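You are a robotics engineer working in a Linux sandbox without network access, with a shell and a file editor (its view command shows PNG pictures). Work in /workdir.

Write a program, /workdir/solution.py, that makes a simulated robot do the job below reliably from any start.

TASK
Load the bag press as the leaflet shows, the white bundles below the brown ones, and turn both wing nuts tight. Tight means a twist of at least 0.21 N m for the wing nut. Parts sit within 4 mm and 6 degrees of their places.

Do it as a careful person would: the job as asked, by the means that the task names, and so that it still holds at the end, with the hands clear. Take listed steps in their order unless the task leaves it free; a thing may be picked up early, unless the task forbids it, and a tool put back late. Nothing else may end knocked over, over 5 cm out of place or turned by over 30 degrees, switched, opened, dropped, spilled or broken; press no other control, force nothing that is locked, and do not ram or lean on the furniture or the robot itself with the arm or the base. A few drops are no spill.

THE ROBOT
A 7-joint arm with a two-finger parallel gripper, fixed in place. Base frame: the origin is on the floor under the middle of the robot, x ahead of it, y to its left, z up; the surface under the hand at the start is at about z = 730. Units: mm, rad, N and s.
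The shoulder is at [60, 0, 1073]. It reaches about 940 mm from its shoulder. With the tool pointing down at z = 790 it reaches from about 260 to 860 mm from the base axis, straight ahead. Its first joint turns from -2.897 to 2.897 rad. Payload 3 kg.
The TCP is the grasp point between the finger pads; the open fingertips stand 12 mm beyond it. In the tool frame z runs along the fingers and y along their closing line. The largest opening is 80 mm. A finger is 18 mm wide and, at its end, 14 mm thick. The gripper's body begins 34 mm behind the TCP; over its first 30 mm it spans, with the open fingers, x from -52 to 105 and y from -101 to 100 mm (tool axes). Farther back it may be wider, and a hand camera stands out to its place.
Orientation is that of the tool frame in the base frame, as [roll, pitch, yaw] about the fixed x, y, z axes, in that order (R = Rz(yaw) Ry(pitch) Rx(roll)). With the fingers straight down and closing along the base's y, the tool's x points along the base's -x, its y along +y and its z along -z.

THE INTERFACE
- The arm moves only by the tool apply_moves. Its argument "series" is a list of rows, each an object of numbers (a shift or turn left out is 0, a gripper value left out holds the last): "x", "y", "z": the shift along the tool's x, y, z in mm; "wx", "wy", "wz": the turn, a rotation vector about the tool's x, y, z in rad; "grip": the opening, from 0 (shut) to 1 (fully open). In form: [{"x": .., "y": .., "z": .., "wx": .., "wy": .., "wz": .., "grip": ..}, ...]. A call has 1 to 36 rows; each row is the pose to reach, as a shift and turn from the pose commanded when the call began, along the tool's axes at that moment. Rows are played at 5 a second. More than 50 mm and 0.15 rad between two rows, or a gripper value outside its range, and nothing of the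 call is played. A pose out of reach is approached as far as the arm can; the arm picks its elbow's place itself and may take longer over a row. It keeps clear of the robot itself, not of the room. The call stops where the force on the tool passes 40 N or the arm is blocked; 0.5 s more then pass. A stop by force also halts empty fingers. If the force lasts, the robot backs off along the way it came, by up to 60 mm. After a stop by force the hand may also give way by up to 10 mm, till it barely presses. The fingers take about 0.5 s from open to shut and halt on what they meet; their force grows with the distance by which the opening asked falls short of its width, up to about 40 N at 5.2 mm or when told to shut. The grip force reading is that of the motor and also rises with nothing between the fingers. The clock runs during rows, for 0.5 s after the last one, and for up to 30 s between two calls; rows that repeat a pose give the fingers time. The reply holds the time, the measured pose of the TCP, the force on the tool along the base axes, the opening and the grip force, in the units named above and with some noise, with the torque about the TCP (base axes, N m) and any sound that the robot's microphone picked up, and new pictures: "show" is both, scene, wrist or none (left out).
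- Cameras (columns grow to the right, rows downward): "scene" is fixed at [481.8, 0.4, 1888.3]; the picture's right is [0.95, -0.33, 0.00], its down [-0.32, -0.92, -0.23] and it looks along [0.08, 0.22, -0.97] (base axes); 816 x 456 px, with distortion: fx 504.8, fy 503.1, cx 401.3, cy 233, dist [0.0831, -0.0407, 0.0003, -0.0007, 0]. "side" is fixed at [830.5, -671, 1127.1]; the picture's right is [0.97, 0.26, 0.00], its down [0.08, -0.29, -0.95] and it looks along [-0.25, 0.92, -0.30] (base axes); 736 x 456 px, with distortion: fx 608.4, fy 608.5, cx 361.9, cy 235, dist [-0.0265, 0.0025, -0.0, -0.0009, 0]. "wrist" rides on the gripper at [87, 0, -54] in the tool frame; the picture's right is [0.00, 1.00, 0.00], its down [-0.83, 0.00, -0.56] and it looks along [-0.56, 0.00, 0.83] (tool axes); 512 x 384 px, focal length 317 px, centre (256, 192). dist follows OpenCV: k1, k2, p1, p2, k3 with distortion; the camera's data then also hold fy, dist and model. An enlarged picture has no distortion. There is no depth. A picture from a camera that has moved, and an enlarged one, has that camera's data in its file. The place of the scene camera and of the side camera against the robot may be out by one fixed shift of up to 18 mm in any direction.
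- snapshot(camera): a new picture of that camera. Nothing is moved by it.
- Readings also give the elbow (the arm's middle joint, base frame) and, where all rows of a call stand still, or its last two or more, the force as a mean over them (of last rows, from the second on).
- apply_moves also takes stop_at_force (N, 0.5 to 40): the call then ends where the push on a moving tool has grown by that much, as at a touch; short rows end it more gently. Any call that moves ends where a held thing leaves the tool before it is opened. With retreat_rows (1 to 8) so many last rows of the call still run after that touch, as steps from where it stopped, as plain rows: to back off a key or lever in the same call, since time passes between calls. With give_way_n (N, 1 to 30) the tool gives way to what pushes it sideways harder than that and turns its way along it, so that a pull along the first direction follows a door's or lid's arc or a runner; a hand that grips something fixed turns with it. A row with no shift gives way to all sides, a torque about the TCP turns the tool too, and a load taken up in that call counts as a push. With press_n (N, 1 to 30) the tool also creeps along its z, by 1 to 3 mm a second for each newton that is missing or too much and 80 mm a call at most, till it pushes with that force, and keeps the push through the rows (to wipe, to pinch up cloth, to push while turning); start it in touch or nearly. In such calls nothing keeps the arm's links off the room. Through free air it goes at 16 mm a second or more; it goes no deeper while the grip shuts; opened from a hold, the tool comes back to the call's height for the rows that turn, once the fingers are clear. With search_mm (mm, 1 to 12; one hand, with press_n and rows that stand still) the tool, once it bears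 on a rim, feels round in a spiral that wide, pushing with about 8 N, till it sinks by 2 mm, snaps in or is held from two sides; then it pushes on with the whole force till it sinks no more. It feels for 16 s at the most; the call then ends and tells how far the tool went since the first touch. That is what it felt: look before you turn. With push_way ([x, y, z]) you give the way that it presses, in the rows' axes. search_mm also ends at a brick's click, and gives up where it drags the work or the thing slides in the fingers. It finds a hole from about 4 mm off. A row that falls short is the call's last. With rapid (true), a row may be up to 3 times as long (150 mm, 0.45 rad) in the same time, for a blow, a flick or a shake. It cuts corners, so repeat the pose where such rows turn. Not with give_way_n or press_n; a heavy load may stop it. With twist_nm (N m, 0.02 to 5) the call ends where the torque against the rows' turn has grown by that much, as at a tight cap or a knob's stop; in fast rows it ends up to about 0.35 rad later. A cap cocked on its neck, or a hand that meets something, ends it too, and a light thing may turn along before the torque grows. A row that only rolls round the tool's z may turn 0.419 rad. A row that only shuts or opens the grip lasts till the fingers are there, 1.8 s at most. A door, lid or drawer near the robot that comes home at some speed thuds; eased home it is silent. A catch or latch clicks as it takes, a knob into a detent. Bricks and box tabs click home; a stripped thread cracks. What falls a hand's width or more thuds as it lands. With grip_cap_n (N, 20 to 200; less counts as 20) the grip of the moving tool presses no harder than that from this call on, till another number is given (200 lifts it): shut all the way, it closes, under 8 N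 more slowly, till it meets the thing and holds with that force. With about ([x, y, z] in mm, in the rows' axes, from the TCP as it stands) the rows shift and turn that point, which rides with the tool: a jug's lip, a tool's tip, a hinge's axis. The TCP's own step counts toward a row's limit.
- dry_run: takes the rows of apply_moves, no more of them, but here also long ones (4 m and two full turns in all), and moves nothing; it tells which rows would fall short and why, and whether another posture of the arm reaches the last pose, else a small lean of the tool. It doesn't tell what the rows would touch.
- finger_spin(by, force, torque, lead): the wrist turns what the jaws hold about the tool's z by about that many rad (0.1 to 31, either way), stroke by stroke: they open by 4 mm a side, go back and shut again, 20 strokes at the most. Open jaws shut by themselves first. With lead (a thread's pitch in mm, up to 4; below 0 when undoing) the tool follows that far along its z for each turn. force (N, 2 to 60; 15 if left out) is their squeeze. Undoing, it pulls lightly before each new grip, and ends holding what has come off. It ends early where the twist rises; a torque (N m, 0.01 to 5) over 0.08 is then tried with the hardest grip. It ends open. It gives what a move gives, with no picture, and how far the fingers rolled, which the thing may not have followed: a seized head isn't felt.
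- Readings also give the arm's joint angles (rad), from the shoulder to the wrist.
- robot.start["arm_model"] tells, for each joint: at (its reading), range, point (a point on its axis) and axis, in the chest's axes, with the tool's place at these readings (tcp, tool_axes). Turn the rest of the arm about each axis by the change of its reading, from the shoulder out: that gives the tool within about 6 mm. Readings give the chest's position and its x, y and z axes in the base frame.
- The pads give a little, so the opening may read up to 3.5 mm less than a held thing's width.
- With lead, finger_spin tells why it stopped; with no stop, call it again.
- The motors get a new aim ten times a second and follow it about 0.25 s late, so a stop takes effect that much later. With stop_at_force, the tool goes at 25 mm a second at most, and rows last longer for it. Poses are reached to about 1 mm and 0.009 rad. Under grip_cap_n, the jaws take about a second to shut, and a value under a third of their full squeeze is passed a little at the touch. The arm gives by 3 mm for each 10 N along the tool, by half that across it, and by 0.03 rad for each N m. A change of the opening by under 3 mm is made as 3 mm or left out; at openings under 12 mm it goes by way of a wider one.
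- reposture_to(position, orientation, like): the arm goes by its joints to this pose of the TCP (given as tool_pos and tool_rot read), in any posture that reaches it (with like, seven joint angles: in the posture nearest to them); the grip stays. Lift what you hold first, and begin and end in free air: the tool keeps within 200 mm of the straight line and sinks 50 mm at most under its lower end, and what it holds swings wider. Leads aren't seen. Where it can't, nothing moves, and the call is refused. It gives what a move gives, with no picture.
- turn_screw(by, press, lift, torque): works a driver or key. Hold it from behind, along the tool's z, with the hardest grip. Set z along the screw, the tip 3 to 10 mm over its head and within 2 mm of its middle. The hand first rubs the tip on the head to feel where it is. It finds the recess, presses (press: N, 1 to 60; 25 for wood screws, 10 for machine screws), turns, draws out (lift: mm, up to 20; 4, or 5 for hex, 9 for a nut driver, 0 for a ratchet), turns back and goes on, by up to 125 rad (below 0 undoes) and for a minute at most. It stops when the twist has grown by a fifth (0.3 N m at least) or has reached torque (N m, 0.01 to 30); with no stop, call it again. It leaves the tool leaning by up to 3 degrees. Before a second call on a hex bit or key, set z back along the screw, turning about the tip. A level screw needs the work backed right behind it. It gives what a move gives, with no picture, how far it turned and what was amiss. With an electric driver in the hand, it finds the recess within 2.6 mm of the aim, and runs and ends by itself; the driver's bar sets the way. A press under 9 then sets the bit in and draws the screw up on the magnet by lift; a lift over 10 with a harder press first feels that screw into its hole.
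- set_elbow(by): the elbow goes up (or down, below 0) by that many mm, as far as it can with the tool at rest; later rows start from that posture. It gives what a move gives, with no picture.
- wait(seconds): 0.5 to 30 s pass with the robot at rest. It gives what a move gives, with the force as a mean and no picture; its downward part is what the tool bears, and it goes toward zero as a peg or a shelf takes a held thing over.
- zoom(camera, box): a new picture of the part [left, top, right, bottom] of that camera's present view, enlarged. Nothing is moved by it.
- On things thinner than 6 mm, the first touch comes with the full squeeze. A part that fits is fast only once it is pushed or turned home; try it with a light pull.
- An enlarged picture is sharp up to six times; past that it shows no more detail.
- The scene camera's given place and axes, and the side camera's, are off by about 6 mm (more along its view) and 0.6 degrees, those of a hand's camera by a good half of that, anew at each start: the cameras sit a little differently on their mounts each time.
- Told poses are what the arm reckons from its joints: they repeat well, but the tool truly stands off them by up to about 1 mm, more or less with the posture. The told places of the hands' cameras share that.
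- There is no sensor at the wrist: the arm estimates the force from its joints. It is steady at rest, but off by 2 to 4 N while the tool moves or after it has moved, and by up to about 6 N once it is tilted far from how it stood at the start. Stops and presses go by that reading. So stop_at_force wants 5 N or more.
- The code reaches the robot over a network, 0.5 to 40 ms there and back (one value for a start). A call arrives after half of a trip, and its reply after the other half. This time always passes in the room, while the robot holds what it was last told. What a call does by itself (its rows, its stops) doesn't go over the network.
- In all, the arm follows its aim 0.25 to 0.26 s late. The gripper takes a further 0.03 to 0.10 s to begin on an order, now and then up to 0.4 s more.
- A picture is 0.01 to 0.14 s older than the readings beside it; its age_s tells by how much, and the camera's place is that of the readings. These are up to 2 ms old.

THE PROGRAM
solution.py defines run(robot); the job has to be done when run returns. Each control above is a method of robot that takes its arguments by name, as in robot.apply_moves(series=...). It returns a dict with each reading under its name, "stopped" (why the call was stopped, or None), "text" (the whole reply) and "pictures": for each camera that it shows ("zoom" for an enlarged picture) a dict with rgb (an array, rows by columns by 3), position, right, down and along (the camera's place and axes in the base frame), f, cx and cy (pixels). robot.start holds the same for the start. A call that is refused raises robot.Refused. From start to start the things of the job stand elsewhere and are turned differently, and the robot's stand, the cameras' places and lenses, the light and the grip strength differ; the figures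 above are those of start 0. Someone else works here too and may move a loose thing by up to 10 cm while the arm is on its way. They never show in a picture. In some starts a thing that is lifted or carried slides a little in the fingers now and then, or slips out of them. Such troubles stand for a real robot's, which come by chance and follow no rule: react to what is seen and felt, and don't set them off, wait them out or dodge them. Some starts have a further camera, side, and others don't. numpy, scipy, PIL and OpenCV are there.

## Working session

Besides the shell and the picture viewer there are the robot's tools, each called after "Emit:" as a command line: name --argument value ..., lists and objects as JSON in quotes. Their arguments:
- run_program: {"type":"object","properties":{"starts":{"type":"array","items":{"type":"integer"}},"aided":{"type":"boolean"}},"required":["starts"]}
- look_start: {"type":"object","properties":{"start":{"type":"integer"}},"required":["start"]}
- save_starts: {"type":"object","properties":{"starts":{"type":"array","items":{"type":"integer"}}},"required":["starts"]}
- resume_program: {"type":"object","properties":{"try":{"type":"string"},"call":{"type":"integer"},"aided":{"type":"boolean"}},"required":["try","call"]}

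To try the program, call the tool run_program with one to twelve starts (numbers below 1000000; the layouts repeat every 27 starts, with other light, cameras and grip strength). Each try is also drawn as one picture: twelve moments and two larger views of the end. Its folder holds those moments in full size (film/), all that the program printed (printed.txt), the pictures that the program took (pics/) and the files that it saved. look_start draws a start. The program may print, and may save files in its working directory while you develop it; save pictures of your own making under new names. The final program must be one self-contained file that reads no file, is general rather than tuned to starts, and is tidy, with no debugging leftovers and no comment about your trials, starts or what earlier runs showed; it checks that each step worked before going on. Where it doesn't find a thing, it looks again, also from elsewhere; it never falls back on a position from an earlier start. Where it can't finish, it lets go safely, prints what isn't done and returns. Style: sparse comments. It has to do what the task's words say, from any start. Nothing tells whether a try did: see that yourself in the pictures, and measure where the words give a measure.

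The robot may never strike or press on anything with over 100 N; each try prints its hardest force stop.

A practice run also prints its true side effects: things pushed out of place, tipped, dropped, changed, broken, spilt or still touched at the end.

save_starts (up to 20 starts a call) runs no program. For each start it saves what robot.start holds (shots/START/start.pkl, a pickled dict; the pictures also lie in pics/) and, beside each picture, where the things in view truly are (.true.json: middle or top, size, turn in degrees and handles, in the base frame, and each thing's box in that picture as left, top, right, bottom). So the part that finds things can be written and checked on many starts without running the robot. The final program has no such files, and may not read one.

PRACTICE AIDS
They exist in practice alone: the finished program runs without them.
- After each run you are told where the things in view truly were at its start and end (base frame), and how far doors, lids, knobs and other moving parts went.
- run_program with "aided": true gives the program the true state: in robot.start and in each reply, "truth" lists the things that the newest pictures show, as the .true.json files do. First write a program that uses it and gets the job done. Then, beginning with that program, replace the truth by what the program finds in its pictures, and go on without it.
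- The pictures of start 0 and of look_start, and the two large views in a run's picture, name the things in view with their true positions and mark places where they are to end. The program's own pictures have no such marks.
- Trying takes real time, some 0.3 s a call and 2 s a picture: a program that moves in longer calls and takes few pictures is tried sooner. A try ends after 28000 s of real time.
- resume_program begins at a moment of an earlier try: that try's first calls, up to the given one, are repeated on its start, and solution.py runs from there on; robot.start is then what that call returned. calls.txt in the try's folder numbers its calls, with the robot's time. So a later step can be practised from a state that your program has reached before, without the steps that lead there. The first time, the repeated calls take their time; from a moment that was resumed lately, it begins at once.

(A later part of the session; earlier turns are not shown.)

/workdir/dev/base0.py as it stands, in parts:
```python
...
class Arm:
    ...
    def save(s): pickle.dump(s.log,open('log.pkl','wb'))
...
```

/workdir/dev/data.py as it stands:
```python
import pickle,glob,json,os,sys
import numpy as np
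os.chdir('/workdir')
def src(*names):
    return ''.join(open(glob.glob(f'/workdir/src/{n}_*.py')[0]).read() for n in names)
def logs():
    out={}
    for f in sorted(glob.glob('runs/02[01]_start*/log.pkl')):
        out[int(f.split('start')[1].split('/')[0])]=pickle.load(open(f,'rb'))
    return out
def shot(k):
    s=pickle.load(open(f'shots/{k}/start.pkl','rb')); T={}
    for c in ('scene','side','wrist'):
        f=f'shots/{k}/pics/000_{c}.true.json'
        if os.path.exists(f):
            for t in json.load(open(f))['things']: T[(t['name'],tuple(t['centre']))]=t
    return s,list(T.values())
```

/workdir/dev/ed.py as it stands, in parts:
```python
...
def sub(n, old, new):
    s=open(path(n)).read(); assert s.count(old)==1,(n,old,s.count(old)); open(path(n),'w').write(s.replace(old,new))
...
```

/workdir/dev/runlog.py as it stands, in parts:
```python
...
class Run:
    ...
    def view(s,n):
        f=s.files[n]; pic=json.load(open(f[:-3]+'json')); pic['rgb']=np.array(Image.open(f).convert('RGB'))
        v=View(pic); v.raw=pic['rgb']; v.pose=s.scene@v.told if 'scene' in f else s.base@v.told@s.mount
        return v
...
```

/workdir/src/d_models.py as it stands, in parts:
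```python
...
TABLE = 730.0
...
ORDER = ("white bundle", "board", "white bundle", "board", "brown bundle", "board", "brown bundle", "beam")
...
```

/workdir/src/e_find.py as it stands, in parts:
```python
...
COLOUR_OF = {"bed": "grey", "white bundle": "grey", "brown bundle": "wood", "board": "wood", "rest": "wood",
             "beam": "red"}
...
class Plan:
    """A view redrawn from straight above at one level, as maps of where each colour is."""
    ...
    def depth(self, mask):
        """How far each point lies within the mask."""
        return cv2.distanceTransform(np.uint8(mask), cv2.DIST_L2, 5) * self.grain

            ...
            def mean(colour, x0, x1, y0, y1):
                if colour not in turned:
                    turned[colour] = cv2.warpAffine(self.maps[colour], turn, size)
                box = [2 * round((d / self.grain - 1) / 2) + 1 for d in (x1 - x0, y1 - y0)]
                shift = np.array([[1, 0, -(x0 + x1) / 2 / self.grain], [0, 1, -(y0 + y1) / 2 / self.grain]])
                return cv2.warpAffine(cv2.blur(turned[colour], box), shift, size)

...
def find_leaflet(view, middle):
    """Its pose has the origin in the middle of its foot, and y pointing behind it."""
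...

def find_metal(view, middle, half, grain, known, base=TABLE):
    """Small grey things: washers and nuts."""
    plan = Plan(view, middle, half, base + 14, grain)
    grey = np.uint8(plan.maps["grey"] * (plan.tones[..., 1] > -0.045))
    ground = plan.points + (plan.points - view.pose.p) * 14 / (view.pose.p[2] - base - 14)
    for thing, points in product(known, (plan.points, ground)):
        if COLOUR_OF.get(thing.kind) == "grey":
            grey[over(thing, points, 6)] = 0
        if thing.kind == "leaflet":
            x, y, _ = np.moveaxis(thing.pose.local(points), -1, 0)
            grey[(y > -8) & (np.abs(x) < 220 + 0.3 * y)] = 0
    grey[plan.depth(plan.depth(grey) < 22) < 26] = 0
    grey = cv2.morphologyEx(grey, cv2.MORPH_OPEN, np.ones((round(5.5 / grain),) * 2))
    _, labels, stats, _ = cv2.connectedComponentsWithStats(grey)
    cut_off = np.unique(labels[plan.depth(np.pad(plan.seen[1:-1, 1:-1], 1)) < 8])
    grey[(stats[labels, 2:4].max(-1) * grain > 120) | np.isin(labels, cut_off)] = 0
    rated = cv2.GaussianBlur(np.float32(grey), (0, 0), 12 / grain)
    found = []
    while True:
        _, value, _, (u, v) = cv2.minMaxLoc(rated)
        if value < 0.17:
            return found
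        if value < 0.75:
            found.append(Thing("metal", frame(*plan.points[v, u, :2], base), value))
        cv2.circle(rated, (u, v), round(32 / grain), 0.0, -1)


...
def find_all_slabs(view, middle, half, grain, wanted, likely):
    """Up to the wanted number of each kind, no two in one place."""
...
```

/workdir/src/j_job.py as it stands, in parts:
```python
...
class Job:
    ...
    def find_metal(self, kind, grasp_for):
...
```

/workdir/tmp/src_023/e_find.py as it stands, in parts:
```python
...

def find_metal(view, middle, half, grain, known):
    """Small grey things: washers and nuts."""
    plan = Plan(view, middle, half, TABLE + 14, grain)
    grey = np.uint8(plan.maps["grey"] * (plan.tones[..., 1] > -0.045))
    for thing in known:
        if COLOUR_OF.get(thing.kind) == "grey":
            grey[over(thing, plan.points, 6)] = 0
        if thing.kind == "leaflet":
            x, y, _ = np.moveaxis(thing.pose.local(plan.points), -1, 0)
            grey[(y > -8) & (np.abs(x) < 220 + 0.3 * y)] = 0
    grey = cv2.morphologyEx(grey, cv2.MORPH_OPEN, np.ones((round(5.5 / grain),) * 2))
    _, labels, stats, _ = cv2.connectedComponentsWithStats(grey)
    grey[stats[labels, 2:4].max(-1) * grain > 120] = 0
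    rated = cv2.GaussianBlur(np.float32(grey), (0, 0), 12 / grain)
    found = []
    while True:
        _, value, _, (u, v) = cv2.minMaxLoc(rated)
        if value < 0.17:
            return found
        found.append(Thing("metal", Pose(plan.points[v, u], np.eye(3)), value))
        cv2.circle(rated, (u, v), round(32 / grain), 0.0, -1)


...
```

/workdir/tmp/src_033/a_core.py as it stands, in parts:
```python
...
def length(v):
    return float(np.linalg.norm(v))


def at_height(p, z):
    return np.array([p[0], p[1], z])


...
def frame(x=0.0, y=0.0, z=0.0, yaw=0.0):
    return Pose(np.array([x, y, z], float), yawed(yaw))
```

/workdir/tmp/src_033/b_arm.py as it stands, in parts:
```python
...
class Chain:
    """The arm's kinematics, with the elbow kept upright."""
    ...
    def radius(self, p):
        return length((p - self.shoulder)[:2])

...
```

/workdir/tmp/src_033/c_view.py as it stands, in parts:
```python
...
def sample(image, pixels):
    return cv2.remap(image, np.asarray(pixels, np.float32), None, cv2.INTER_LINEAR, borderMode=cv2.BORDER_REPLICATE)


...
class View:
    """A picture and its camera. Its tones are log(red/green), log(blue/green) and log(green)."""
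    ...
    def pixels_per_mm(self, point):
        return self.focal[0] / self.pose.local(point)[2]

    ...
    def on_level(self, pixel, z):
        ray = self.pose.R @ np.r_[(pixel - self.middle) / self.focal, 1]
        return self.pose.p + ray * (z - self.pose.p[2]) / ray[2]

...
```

```bash
cd /workdir && cat src/j_job.py dev/t_met2.py dev/build.sh dev/ed.py
```

```text
# ---------------------------------------------------------------- the job

TWIST = 0.8
LEAD = 1.5
ATTEMPTS = 12


class Job:
    """lost is where the hand last missed or lost a part."""

    def __init__(self, robot):
        self.arm, self.room = Arm(robot), Room()
        self.chain = self.arm.chain
        self.plan = Planner(self.arm, HandCamera(self.arm), self.room)
        self.hand = Hand(self.arm, self.plan, self.room)
        self.eyes = Eyes(robot, self.hand)
        self.lost = None

    def steps(self):
        """Each has a name, an action and a test of its outcome."""
        yield "finding the press", self.eyes.get_bearings, None
        for number, kind in enumerate(ORDER, 1):
            yield f"layer {number} ({kind})", partial(self.lay_slab, kind), partial(self.slab_laid, kind)
        for number, end in enumerate((-1, 1), 1):
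            yield f"washer {number}", partial(self.put_washer, end), partial(self.eyes.washer_on, end)
        for number, end in enumerate((-1, 1), 1):
            yield f"wing nut {number}", partial(self.put_nut, end), partial(self.eyes.nut_on, end)
        yield "tightening the wing nuts", self.tighten, None

    def attempt(self, action, test):
        self.lost, reason = None, "it didn't pass its check"
        for snag in self.room.of("snag"):
            self.room.forget(snag)
        for _ in range(ATTEMPTS):
            try:
                action()
                if not test:
                    return
            except Trouble as trouble:
                reason = trouble
                self.recover()
            with suppress(Trouble):
                if test and test():
                    return
        raise Trouble(reason)

    def recover(self):
        """Ends with the hand empty and up; what it held goes back where it was taken."""
        arm, hand = self.arm, self.hand
        with suppress(Trouble):
            if hand.held and hand.holds():
                hand.set_down(hand.grasp.tool)
        if hand.held and hand.holds():
            arm.lower(TABLE + 16, 7)
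            hand.release()
        hand.held, self.lost = None, at_height(arm.pose.p, TABLE)
        with suppress(Trouble):
            hand.rise()
        arm.grip(80)

    def searches(self, near):
        """Ever wider ways to look for a part."""
        eyes, room = self.eyes, self.room
        if near is not None:
            eyes.look_around(near)
        yield
        yield eyes.survey()
        azimuth = self.chain.azimuth(room.bed.p)
        for turn, radius in product(range(-54, 55, 27), (400, 620)):
            point = self.chain.polar(azimuth + radians(turn), radius, TABLE)
            if room.inside(point) > -120:
                yield eyes.look_around(point)
        for turn in (0, pi / 2, -pi / 2):
            yield eyes.look_around(room.bed.p, turn)
        yield eyes.survey(other_side=True)

    def find_slab(self, kind):
        """One that fell comes first, since it may lie on other parts."""
        def order(slab):
            if self.lost is not None:
                return 0, length(slab.pose.p - self.lost)
            return not self.plan.slab_grasp(slab, slab), self.chain.radius(slab.pose.p)

        for _ in self.searches(self.lost):
            for place in sorted(self.room.of(kind), key=order):
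                slab = self.eyes.measure_slab(place)
                if slab:
                    return slab
        raise Trouble(f"no {kind} is to be found")

    def find_metal(self, kind, grasp_for):
        room, tried = self.room, []
        rests = room.of("rest")

        def odds(thing):
            on_rest = any(over(rest, thing.pose.p, 5) for rest in rests)
            off_table = max(0, -room.inside(thing.pose.p))
            fallen = self.lost is not None and length(thing.pose.p - self.lost) < 130 and thing.score > 0.22
            return (fallen, thing.kind == kind, off_table < 100, on_rest == (kind == "washer"),
                    thing.score - off_table / 200)

        near = rests[0].pose.p if self.lost is None and kind == "washer" and rests and not room.of(kind) else self.lost
        for _ in self.searches(near):
            for place in sorted(room.of(kind, "metal"), key=odds, reverse=True):
                if sum(length((place.pose.p - point)[:2]) < 20 for point in tried) < 2:
                    tried.append(place.pose.p)
                    thing = self.eyes.measure_metal(place)
                    if thing and thing.kind == kind and grasp_for(thing):
                        return thing
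        raise Trouble(f"no {kind} is to be found within reach")

    def pick(self, thing, grasp):
        if not grasp:
            raise Trouble(f"there is no room to get at the {thing.kind}")
        self.hand.hover(grasp, 42 if thing.kind in COLOUR_OF else 32)
        self.eyes.check(thing)
        self.hand.take(thing, grasp)

    def pick_slab(self, kind):
        """One that is hard to get at is first slid or moved to a handier place."""
        hand, plan = self.hand, self.plan
        slab = self.find_slab(kind)
        for _ in range(8):
            grasp = plan.slab_grasp(slab, slab)
            if grasp:
                return self.pick(slab, grasp)
            slide = plan.drag(slab)
            if slide:
                hand.drag(slab, *slide)
            else:
                grasp = plan.awkward_grasp(slab, slab)
                self.pick(slab, grasp)
                tool = plan.setting_down(hand.held, grasp.pitch, 70, lambda laid: plan.slab_grasp(laid, None, 3))
                slab = hand.set_down(tool)
            slab = self.eyes.measure_slab(slab) or self.find_slab(kind)
        raise Trouble(f"the {kind} can't be brought into reach")

    def hold_over(self, targets, gap):
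        """Brings the held thing over the handiest target, gap above the studs; gives the tool's pose at the target."""
        held = self.hand.held
        targets = [target for target in targets if self.plan.reaches(target @ held.pose.inverse())]
        if not targets:
            raise Trouble("the press is out of reach")
        target = min(targets, key=lambda target: self.plan.roll_to(target @ held.pose.inverse()))
        self.hand.fly(target @ held.pose.inverse())
        if "bundle" not in held.kind:
            self.eyes.in_hand()
        tool = target @ held.pose.inverse()
        self.arm.settle(tool.shifted((self.room.stud(1)[2] + gap - target.p[2]) * UP))
        return tool

    def put_down(self, z, margin):
        self.arm.lower(z, 8)
        self.hand.check_hold()
        if self.arm.pose.p[2] > z + margin:
            raise Trouble(f"the {self.hand.held.kind} doesn't go down")
        self.hand.release()
        self.hand.rise()

    def lay_slab(self, kind):
        room = self.room
        askew = [slab for slab in room.of(kind) if over(room.press()[0], slab.pose.p, 0) and slab.pose.p[2] > TABLE + 5]
        if askew:
            room.forget(askew[0])
            self.pick(askew[0], self.plan.slab_grasp(askew[0], None))
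        else:
            self.pick_slab(kind)
        tool = self.hold_over([room.bed @ frame(z=room.top(), yaw=end) for end in (0, pi)], 4)
        self.put_down(tool.p[2] - 2, 7 if "bundle" in kind else 5)

    def slab_laid(self, kind):
        room = self.room
        self.eyes.find_studs()
        slab = self.eyes.top_slab(kind)
        if slab.score < (0.38 if self.lost is None else 0.5):
            return False
        pose = room.bed.inverse() @ slab.pose
        if length(pose.p[:2]) > (2.4 if "bundle" in kind else 3.5) or abs(wrap(pose.yaw, pi)) > radians(2.5):
            room.add(Thing(kind, slab.pose.lifted_to(room.seat(0)[2] + 1)))
            return False
        room.things = [thing for thing in room.things if not over(slab, thing.pose.p, 0)]
        room.parts.append(Thing(kind, frame(z=room.top())))
        return True

    def put_washer(self, end):
        self.eyes.find_stud(end)
        washer = self.find_metal("washer", self.plan.washer_grasp)
        self.pick(washer, self.plan.washer_grasp(washer))
        tool = self.hold_over([Pose(self.room.seat(end), yawed(radians(turn))) for turn in range(0, 360, 15)], 3)
        self.put_down(tool.p[2] + 1, 4)

    def raise_nut(self, nut, grasp):
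        """Tips a nut up as far as the hand can; one that leans on its wings is only laid flat."""
        hand = self.hand
        self.pick(nut, grasp)
        turn = tilt_of(nut) - radians(88) if tilt_of(nut) > radians(100) else radians(75)
        pitch = np.clip(grasp.pitch - np.sign(grasp.pitch) * turn, radians(-28), radians(45))
        tool = self.plan.setting_down(hand.held, pitch, 64, self.plan.suits_nut)
        return hand.set_down(tool.shifted(max(0, TABLE - underside(Thing("nut", tool @ hand.held.pose))) * UP))

    def stand_nut(self):
        """Gets a nut upright on the table, by way of a handier place where need be."""
        hand, plan = self.hand, self.plan
        nut = self.find_metal("nut", plan.loose_grasp)
        for _ in range(8):
            if stands(nut) and (grasp := plan.standing_grasp(nut)):
                return nut, grasp
            if lies_level(nut) and (grasp := plan.raising_grasp(nut, nut)):
                nut = self.raise_nut(nut, grasp)
            else:
                grasp = plan.loose_grasp(nut)
                self.pick(nut, grasp)
                nut = hand.set_down(plan.setting_down(hand.held, grasp.pitch, 64, plan.suits_nut))
            self.lost = nut.pose.p
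            nut = self.eyes.measure_metal(nut)
            if not nut or nut.kind != "nut":
                nut = self.find_metal("nut", plan.loose_grasp)
        raise Trouble("the nut won't stand")

    def start_nut(self, end):
        arm, hand, room = self.arm, self.hand, self.room
        self.eyes.find_stud(end)
        self.pick(*self.stand_nut())
        tip = room.stud(end)
        wound_back = hand_at(self.chain.azimuth(tip) + pi + 3.1)
        tool = self.hold_over([Pose(tip, yawed(heading(wound_back @ hand.held.pose.R[:, 0])))], 3)
        arm.lower(tool.p[2] - 4, 7)
        hand.check_hold()
        arm.roll(4.9, 0, 0.25, press_n=6)
        threaded = arm.pose
        arm.play([threaded.shifted(pull * UP) for pull in (1, 2, 3, 4, 4)])
        if arm.pose.p[2] > threaded.p[2] + 1.4:
            raise Trouble("the nut doesn't take on the thread")
        arm.move(threaded.shifted(UP))
        room.parts.append(Thing("metal", room.bed.inverse() @ Pose(tip + 3 * UP, room.bed.R)))
        hand.release()
        hand.rise()

    def put_nut(self, end):
        if not self.eyes.nut_on(end):
            self.start_nut(end)
        self.screw(end, 5, 0.4)

    def grip_hub(self):
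        """Tries a little higher where the fingertips close on the washer."""
        arm = self.arm
        for _ in range(3):
            if 15 < arm.grip(0, grip_cap_n=200) < 24:
                return
            arm.grip(62)
            arm.move(arm.aim.shifted(2 * UP))
        raise Trouble("the grip missed the nut's hub")

    def screw(self, end, strokes, step):
        """Turns a nut by its hub, half a turn a stroke; tells whether it stood firm against the twist."""
        arm, chain = self.arm, self.chain
        nut = self.eyes.nut_on(end)
        if not nut:
            self.eyes.find_bed()
            raise Trouble("the nut isn't on its stud")
        grip = at_height(nut.pose.p, self.room.seat(end)[2] + SIZES["washer"][2] + 14.5)
        tools = [Pose(grip, hand_at(nut.pose.yaw + side * pi / 2)) for side in (-1, 1)]
        tool = min(tools, key=lambda tool: (chain.solve(tool, 0.15) is None, chain.roll_of(tool)))
        self.hand.fly(tool, 62)
        arm.settle(tool.shifted(28 * UP))
        if not arm.lower(grip[2], 8) and arm.pose.p[2] > grip[2] + 3:
            raise Trouble("the hand met something over the nut")
        for left in reversed(range(strokes)):
            self.grip_hub()
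            start = arm.joints[6]
            angle = min(pi, chain.high[6] - 0.2 - start)
            sink = LEAD * angle / (2 * pi)
            free = arm.roll(angle, sink, step, twist_nm=TWIST)
            rolled = arm.joints[6] - start
            arm.grip(62)
            if not free or not left:
                break
            arm.roll(-pi, -sink, 0.41)
        self.hand.rise()
        # The fingers may slide on the hub till they bear on the wings, so only a look tells if the nut turned.
        after = not free and rolled < 1.2 and self.eyes.nut_on(end)
        return bool(after) and abs(wrap(after.pose.yaw - nut.pose.yaw, pi)) < radians(4)

    def tighten(self):
        """By turns, till both nuts stand firm one after the other."""
        before = False
        for end in (-1, 1) * 14:
            firm = self.screw(end, 1, 0.15)
            if firm and before:
                return
            before = firm
        raise Trouble("the nuts don't get tight")


def run(robot):
    job = Job(robot)
    steps = list(job.steps())
    for done, (name, action, test) in enumerate(steps):
        try:
            job.attempt(action, test)
        except (Trouble, robot.Refused) as trouble:
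            print(f"Stopped at {name}: {trouble}. Not done: {', '.join(step[0] for step in steps[done:])}.")
            break
    with suppress(Trouble, robot.Refused):
        job.recover()
        job.eyes.park()
exec(open('/workdir/dev/runlog.py').read())
old={}; exec(''.join(open(f).read() for f in sorted(glob.glob('tmp/src_033/[a-e]_*.py'))),old)
def one(k):
    s,T=shot(k); v=View(s['pictures']['scene']); mid=v.on_level(v.middle,TABLE); ch=Chain(s)
    like=lambda t:260<ch.radius(t.pose.p)<960
    slabs=find_all_slabs(v,mid,900,3,{k:(ORDER.count(k) or 1) for k in COLOUR_OF},like); known=slabs+find_leaflet(v,mid)
    bed=[t for t in T if t['name']=='press bed'][0]; b=[t for t in slabs if t.kind=='bed']
    off=at_height(np.array(bed['centre'])-b[0].pose.p,0) if b else 0
    true=[np.array(t['centre']) for t in T if t['name'] in('wing nut','washer')]
    out=[]
    for fm in (old['find_metal'],find_metal):
        M=[m for m in fm(v,mid,900,2,known) if like(m)]
        d=np.array([[length((m.pose.p+off-p)[:2]) for p in true] for m in M]+[[999]*len(true)])
        out.append((int((d.min(0)>40).sum()),int(sum(r.min()>45 for r in d[:-1]))))
    return k,len(slabs),out
from multiprocessing import Pool
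R=Pool(2).map(one,list(range(27))+list(range(100,120)))
print('old missed/false',np.sum([r[2][0] for r in R],0),'new',np.sum([r[2][1] for r in R],0)); print([r for r in R if r[2][0]!=r[2][1] or r[1]<10])
r=Run('035_start28'); print([(t.pose.p.round(),round(t.score,2)) for t in find_metal(r.view(461),np.array([554,240,730.]),300,1.25,[])])
#!/bin/bash
cd /workdir
cat src/?_*.py > solution.py
[ "$1" = final ] || cat dev/trace.py $1 >> solution.py
python3 -m py_compile solution.py && (python3 -m pyflakes solution.py 2>/dev/null; wc -l solution.py)
import glob
def path(n): return glob.glob(f'/workdir/src/{n}_*.py')[0]
def sub(n, old, new):
    s=open(path(n)).read(); assert s.count(old)==1,(n,old,s.count(old)); open(path(n),'w').write(s.replace(old,new))
def between(n, a, b, new):
    s=open(path(n)).read(); assert s.count(a)==1,(n,a,s.count(a)); i=s.index(a); j=s.index(b,i) if b else len(s); open(path(n),'w').write(s[:i]+new+s[j:])
```

```bash
cd /workdir && cat dev/runlog.py && cat > dev/t_met3.py <<'EOF'
exec(open('/workdir/dev/runlog.py').read())
old={}; exec(''.join(open(f).read() for f in sorted(glob.glob('tmp/src_033/[a-e]_*.py'))),old)
def feats(plan,p):
    u,v=((p-plan.points[0,0])[:2]/plan.grain)
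    out=[]
    for r in (32,45):
        a=np.arange(32)*2*pi/32
        px=np.c_[u+r/plan.grain*np.cos(a),v+r/plan.grain*np.sin(a)][None]
        out+= [float(sample(plan.maps[c],px).mean()) for c in ('table','wood','red','grey')]
    return out
def one(k):
    s,T=shot(k); v=View(s['pictures']['scene']); mid=v.on_level(v.middle,TABLE); ch=Chain(s)
    like=lambda t:260<ch.radius(t.pose.p)<960
    slabs=find_all_slabs(v,mid,900,3,{k:(ORDER.count(k) or 1) for k in COLOUR_OF},like); known=slabs+find_leaflet(v,mid)
    bed=[t for t in T if t['name']=='press bed'][0]; b=[t for t in slabs if t.kind=='bed']
    off=at_height(np.array(bed['centre'])-b[0].pose.p,0) if b else 0
    true=[np.array(t['centre']) for t in T if t['name'] in('wing nut','washer')]
    plan=Plan(v,mid,900,TABLE+14,2)
    O=[m for m in old['find_metal'](v,mid,900,2,known) if like(m)]
    M=[m for m in find_metal(v,mid,900,2,known) if like(m)]
    return [[k,min(length((m.pose.p+off-p)[:2]) for p in true)<45, min([length(m.pose.p-o.pose.p) for o in O]+[999])<15,m.score,*m.pose.p[:2]]+feats(plan,m.pose.p) for m in M]
from multiprocessing import Pool
R=np.array(sum(Pool(2).map(one,list(range(27))+list(range(100,120))),[]),float)
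np.save('tmp/met3.npy',R)
np.set_printoptions(precision=2,suppress=True,linewidth=160)
for name,sel in (('true',R[:,1]>0),('false old',(R[:,1]==0)&(R[:,2]>0)),('false new',(R[:,1]==0)&(R[:,2]==0))):
    print(name,sel.sum()); print(np.percentile(R[sel][:,[3]+list(range(6,14))],[0,5,25,50,75,95,100],axis=0))
r=Run('035_start28'); v=r.view(461); c=np.array([554,240,730.]); plan=Plan(v,c,300,TABLE+14,1.25)
for t in find_metal(v,c,300,1.25,[]): print(t.pose.p.round(),round(t.score,2),np.array(feats(plan,t.pose.p)))
EOF
python3 dev/t_met3.py
```

```text
exec(open('/workdir/dev/data.py').read()); exec(src('a','b','c','d','e','f'))
import re
from PIL import Image
np.set_printoptions(precision=2,suppress=True,linewidth=200)
def P(s):
    a=s.split(); return Pose(np.array(a[:3],float),Rotation.from_euler('ZYX',[float(x) for x in a[3].split('/')],degrees=True).as_matrix())
class Run:
    def __init__(s,name):
        s.dir=glob.glob(f'runs/{name}')[0]; s.lines=[l.strip() for l in open(s.dir+'/log.txt')]
        a=[l for l in s.lines if l.startswith('= adjust')][-1]; s.bed,s.mount,s.base=[P(x) for x in re.findall(r'<([^>]*)>',a.split('->')[1])]
        s.files=dict(zip([int(l.split()[1][1:]) for l in s.lines if l.startswith('pic #')],sorted((f for f in glob.glob(s.dir+'/pics/*.png') if '/000_' not in f),key=lambda f:int(f.split('/')[-1].split('_')[0]))))
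        r=[l for l in s.lines if l.startswith('= register')]
        s.scene=P(re.findall(r'<([^>]*)>',r[-1].split('->')[1])[0]) if r else frame()
    def view(s,n):
        f=s.files[n]; pic=json.load(open(f[:-3]+'json')); pic['rgb']=np.array(Image.open(f).convert('RGB'))
        v=View(pic); v.raw=pic['rgb']; v.pose=s.scene@v.told if 'scene' in f else s.base@v.told@s.mount
        return v
    def pic_before(s,i):
        while not s.lines[i].startswith('pic #'): i-=1
        return int(s.lines[i].split()[1][1:])
    def table(s):
        return s.view([int(l.split()[1][1:]) for l in s.lines if l.startswith('pic #') and 'wrist' in l][1]).table_tone()
def draw(v,pose,outline,s=1,im=None):
    if im is None: im=cv2.resize(v.raw,None,fx=s,fy=s,interpolation=cv2.INTER_CUBIC)
    for u in v.project(pose.place(outline(pose.local(v.pose.p))[0])): cv2.circle(im,tuple(int(c) for c in np.round((u+.5)*s-.5)),1,(255,0,255),-1)
    return im
def sheet(ims,cols,out='tmp/m1.png',scale=1):
    ims=[cv2.resize(i,None,fx=scale,fy=scale,interpolation=cv2.INTER_AREA) for i in ims]; ims+=[ims[0]*0]*(-len(ims)%cols)
    Image.fromarray(np.vstack([np.hstack(ims[i:i+cols]) for i in range(0,len(ims),cols)])).save(out)
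true 211
[[0.17 0.   0.   0.   0.   0.34 0.   0.   0.  ]
 [0.18 0.07 0.   0.   0.   0.45 0.   0.   0.  ]
 [0.3  0.15 0.   0.   0.   0.6  0.   0.   0.  ]
 [0.42 0.91 0.   0.   0.07 0.78 0.03 0.   0.08]
 [0.48 1.   0.68 0.   0.11 1.   0.21 0.   0.12]
 [0.52 1.   0.84 0.   0.21 1.   0.44 0.   0.2 ]
 [0.55 1.   0.85 0.05 0.46 1.   0.56 0.17 0.46]]
false old 47
[[0.17 0.   0.   0.   0.   0.   0.   0.   0.  ]
 [0.18 0.03 0.   0.   0.   0.07 0.   0.   0.03]
 [0.21 0.33 0.   0.   0.06 0.39 0.   0.   0.12]
 [0.26 0.5  0.02 0.   0.3  0.47 0.02 0.   0.31]
 [0.36 0.65 0.14 0.   0.54 0.6  0.13 0.   0.52]
 [0.55 1.   0.44 0.44 0.77 0.78 0.35 0.46 0.72]
 [0.69 1.   0.83 0.44 0.86 1.   0.47 0.47 0.86]]
false new 85
[[0.17 0.   0.   0.   0.24 0.   0.   0.   0.22]
 [0.18 0.   0.   0.   0.29 0.   0.   0.   0.35]
 [0.23 0.   0.   0.   0.47 0.   0.   0.   0.5 ]
 [0.29 0.32 0.   0.   0.59 0.29 0.   0.   0.6 ]
 [0.46 0.45 0.12 0.   0.74 0.44 0.16 0.   0.75]
 [0.61 0.64 0.51 0.   1.   0.62 0.41 0.   1.  ]
 [0.72 0.76 0.73 0.05 1.   0.78 0.63 0.12 1.  ]]
[538. 211. 730.] 0.55 [0.94 0.   0.   0.06 0.78 0.   0.   0.22]
[576. 509. 730.] 0.55 [0.94 0.   0.   0.06 1.   0.   0.   0.  ]
[492. 315. 730.] 0.43 [0.41 0.34 0.   0.25 0.41 0.09 0.   0.5 ]
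[559. 481. 730.] 0.23 [0.88 0.   0.   0.12 0.9  0.   0.   0.1 ]
[506. 221. 730.] 0.22 [0.44 0.   0.   0.56 0.41 0.   0.   0.59]
```

```bash
cd /workdir && cat > tmp/e.py <<'EOF'
exec(open('dev/ed.py').read())
sub('e','''def find_metal(view, middle, half, grain, known, base=TABLE):
    """Small grey things: washers and nuts."""
    plan = Plan(view, middle, half, base + 14, grain)
''','''def find_metal(view, middle, half, grain, known):
    """Small grey things: washers and nuts."""
    plan = Plan(view, middle, half, TABLE + 14, grain)
''')
sub('e','''(view.pose.p[2] - base - 14)''','''(view.pose.p[2] - TABLE - 14)''')
sub('e','''    grey[plan.depth(plan.depth(grey) < 22) < 26] = 0
''','''    if view.pixels_per_mm(plan.middle) > 0.7:
        # From close by, a part on the table's edge can be told from the grey floor beyond it.
        grey[plan.depth(plan.depth(grey) < 22) < 26] = 0
''')
sub('e','''frame(*plan.points[v, u, :2], base), value)''','''frame(*plan.points[v, u, :2], TABLE), value)''')
EOF
python3 tmp/e.py && python3 dev/t_met2.py && cat > tmp/t.py <<'EOF'
exec(open('/workdir/dev/runlog.py').read())
r=Run('035_start28'); v=r.view(461); print(v.pixels_per_mm(np.array([554,240,744.])))
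print([round(float(View(shot(k)[0]['pictures']['scene']).pixels_per_mm(np.array([554,240,744.]))),2) for k in range(27)])
EOF
python3 tmp/t.py; dev/build.sh
```

```text
old missed/false [14 49] new [14 49]
[(2, 8, [(0, 0), (0, 0)]), (3, 9, [(0, 0), (0, 0)]), (4, 9, [(4, 4), (4, 4)]), (14, 9, [(0, 0), (0, 0)]), (17, 9, [(0, 5), (0, 5)]), (19, 9, [(0, 0), (0, 0)]), (21, 7, [(0, 0), (0, 0)]), (22, 8, [(0, 2), (0, 2)]), (23, 9, [(0, 2), (0, 2)]), (25, 9, [(0, 0), (0, 0)]), (102, 8, [(0, 0), (0, 0)]), (103, 9, [(1, 1), (1, 1)]), (104, 8, [(2, 4), (2, 4)]), (110, 8, [(0, 1), (0, 1)]), (115, 7, [(0, 4), (0, 4)]), (116, 7, [(0, 4), (0, 4)]), (118, 8, [(0, 0), (0, 0)])]
[(array([538., 211., 730.]), 0.55), (array([576., 509., 730.]), 0.55), (array([492., 315., 730.]), 0.43), (array([559., 481., 730.]), 0.23), (array([506., 221., 730.]), 0.22)]
0.8554972967572202
[0.43, 0.44, 0.39, 0.43, 0.43, 0.42, 0.41, 0.47, 0.48, 0.5, 0.42, 0.51, 0.45, 0.44, 0.35, 0.41, 0.42, 0.43, 0.5, 0.32, 0.32, 0.39, 0.36, 0.31, 0.32, 0.43, 0.49]
2030 solution.py
```

```bash
cd /workdir && sed -i 's/view.pixels_per_mm(plan.middle) > 0.7:/view.pixels_per_mm(plan.middle) > 0.65:/' src/e_find.py && dev/build.sh && cp -r src tmp/src_036
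```

```text
2030 solution.py
```

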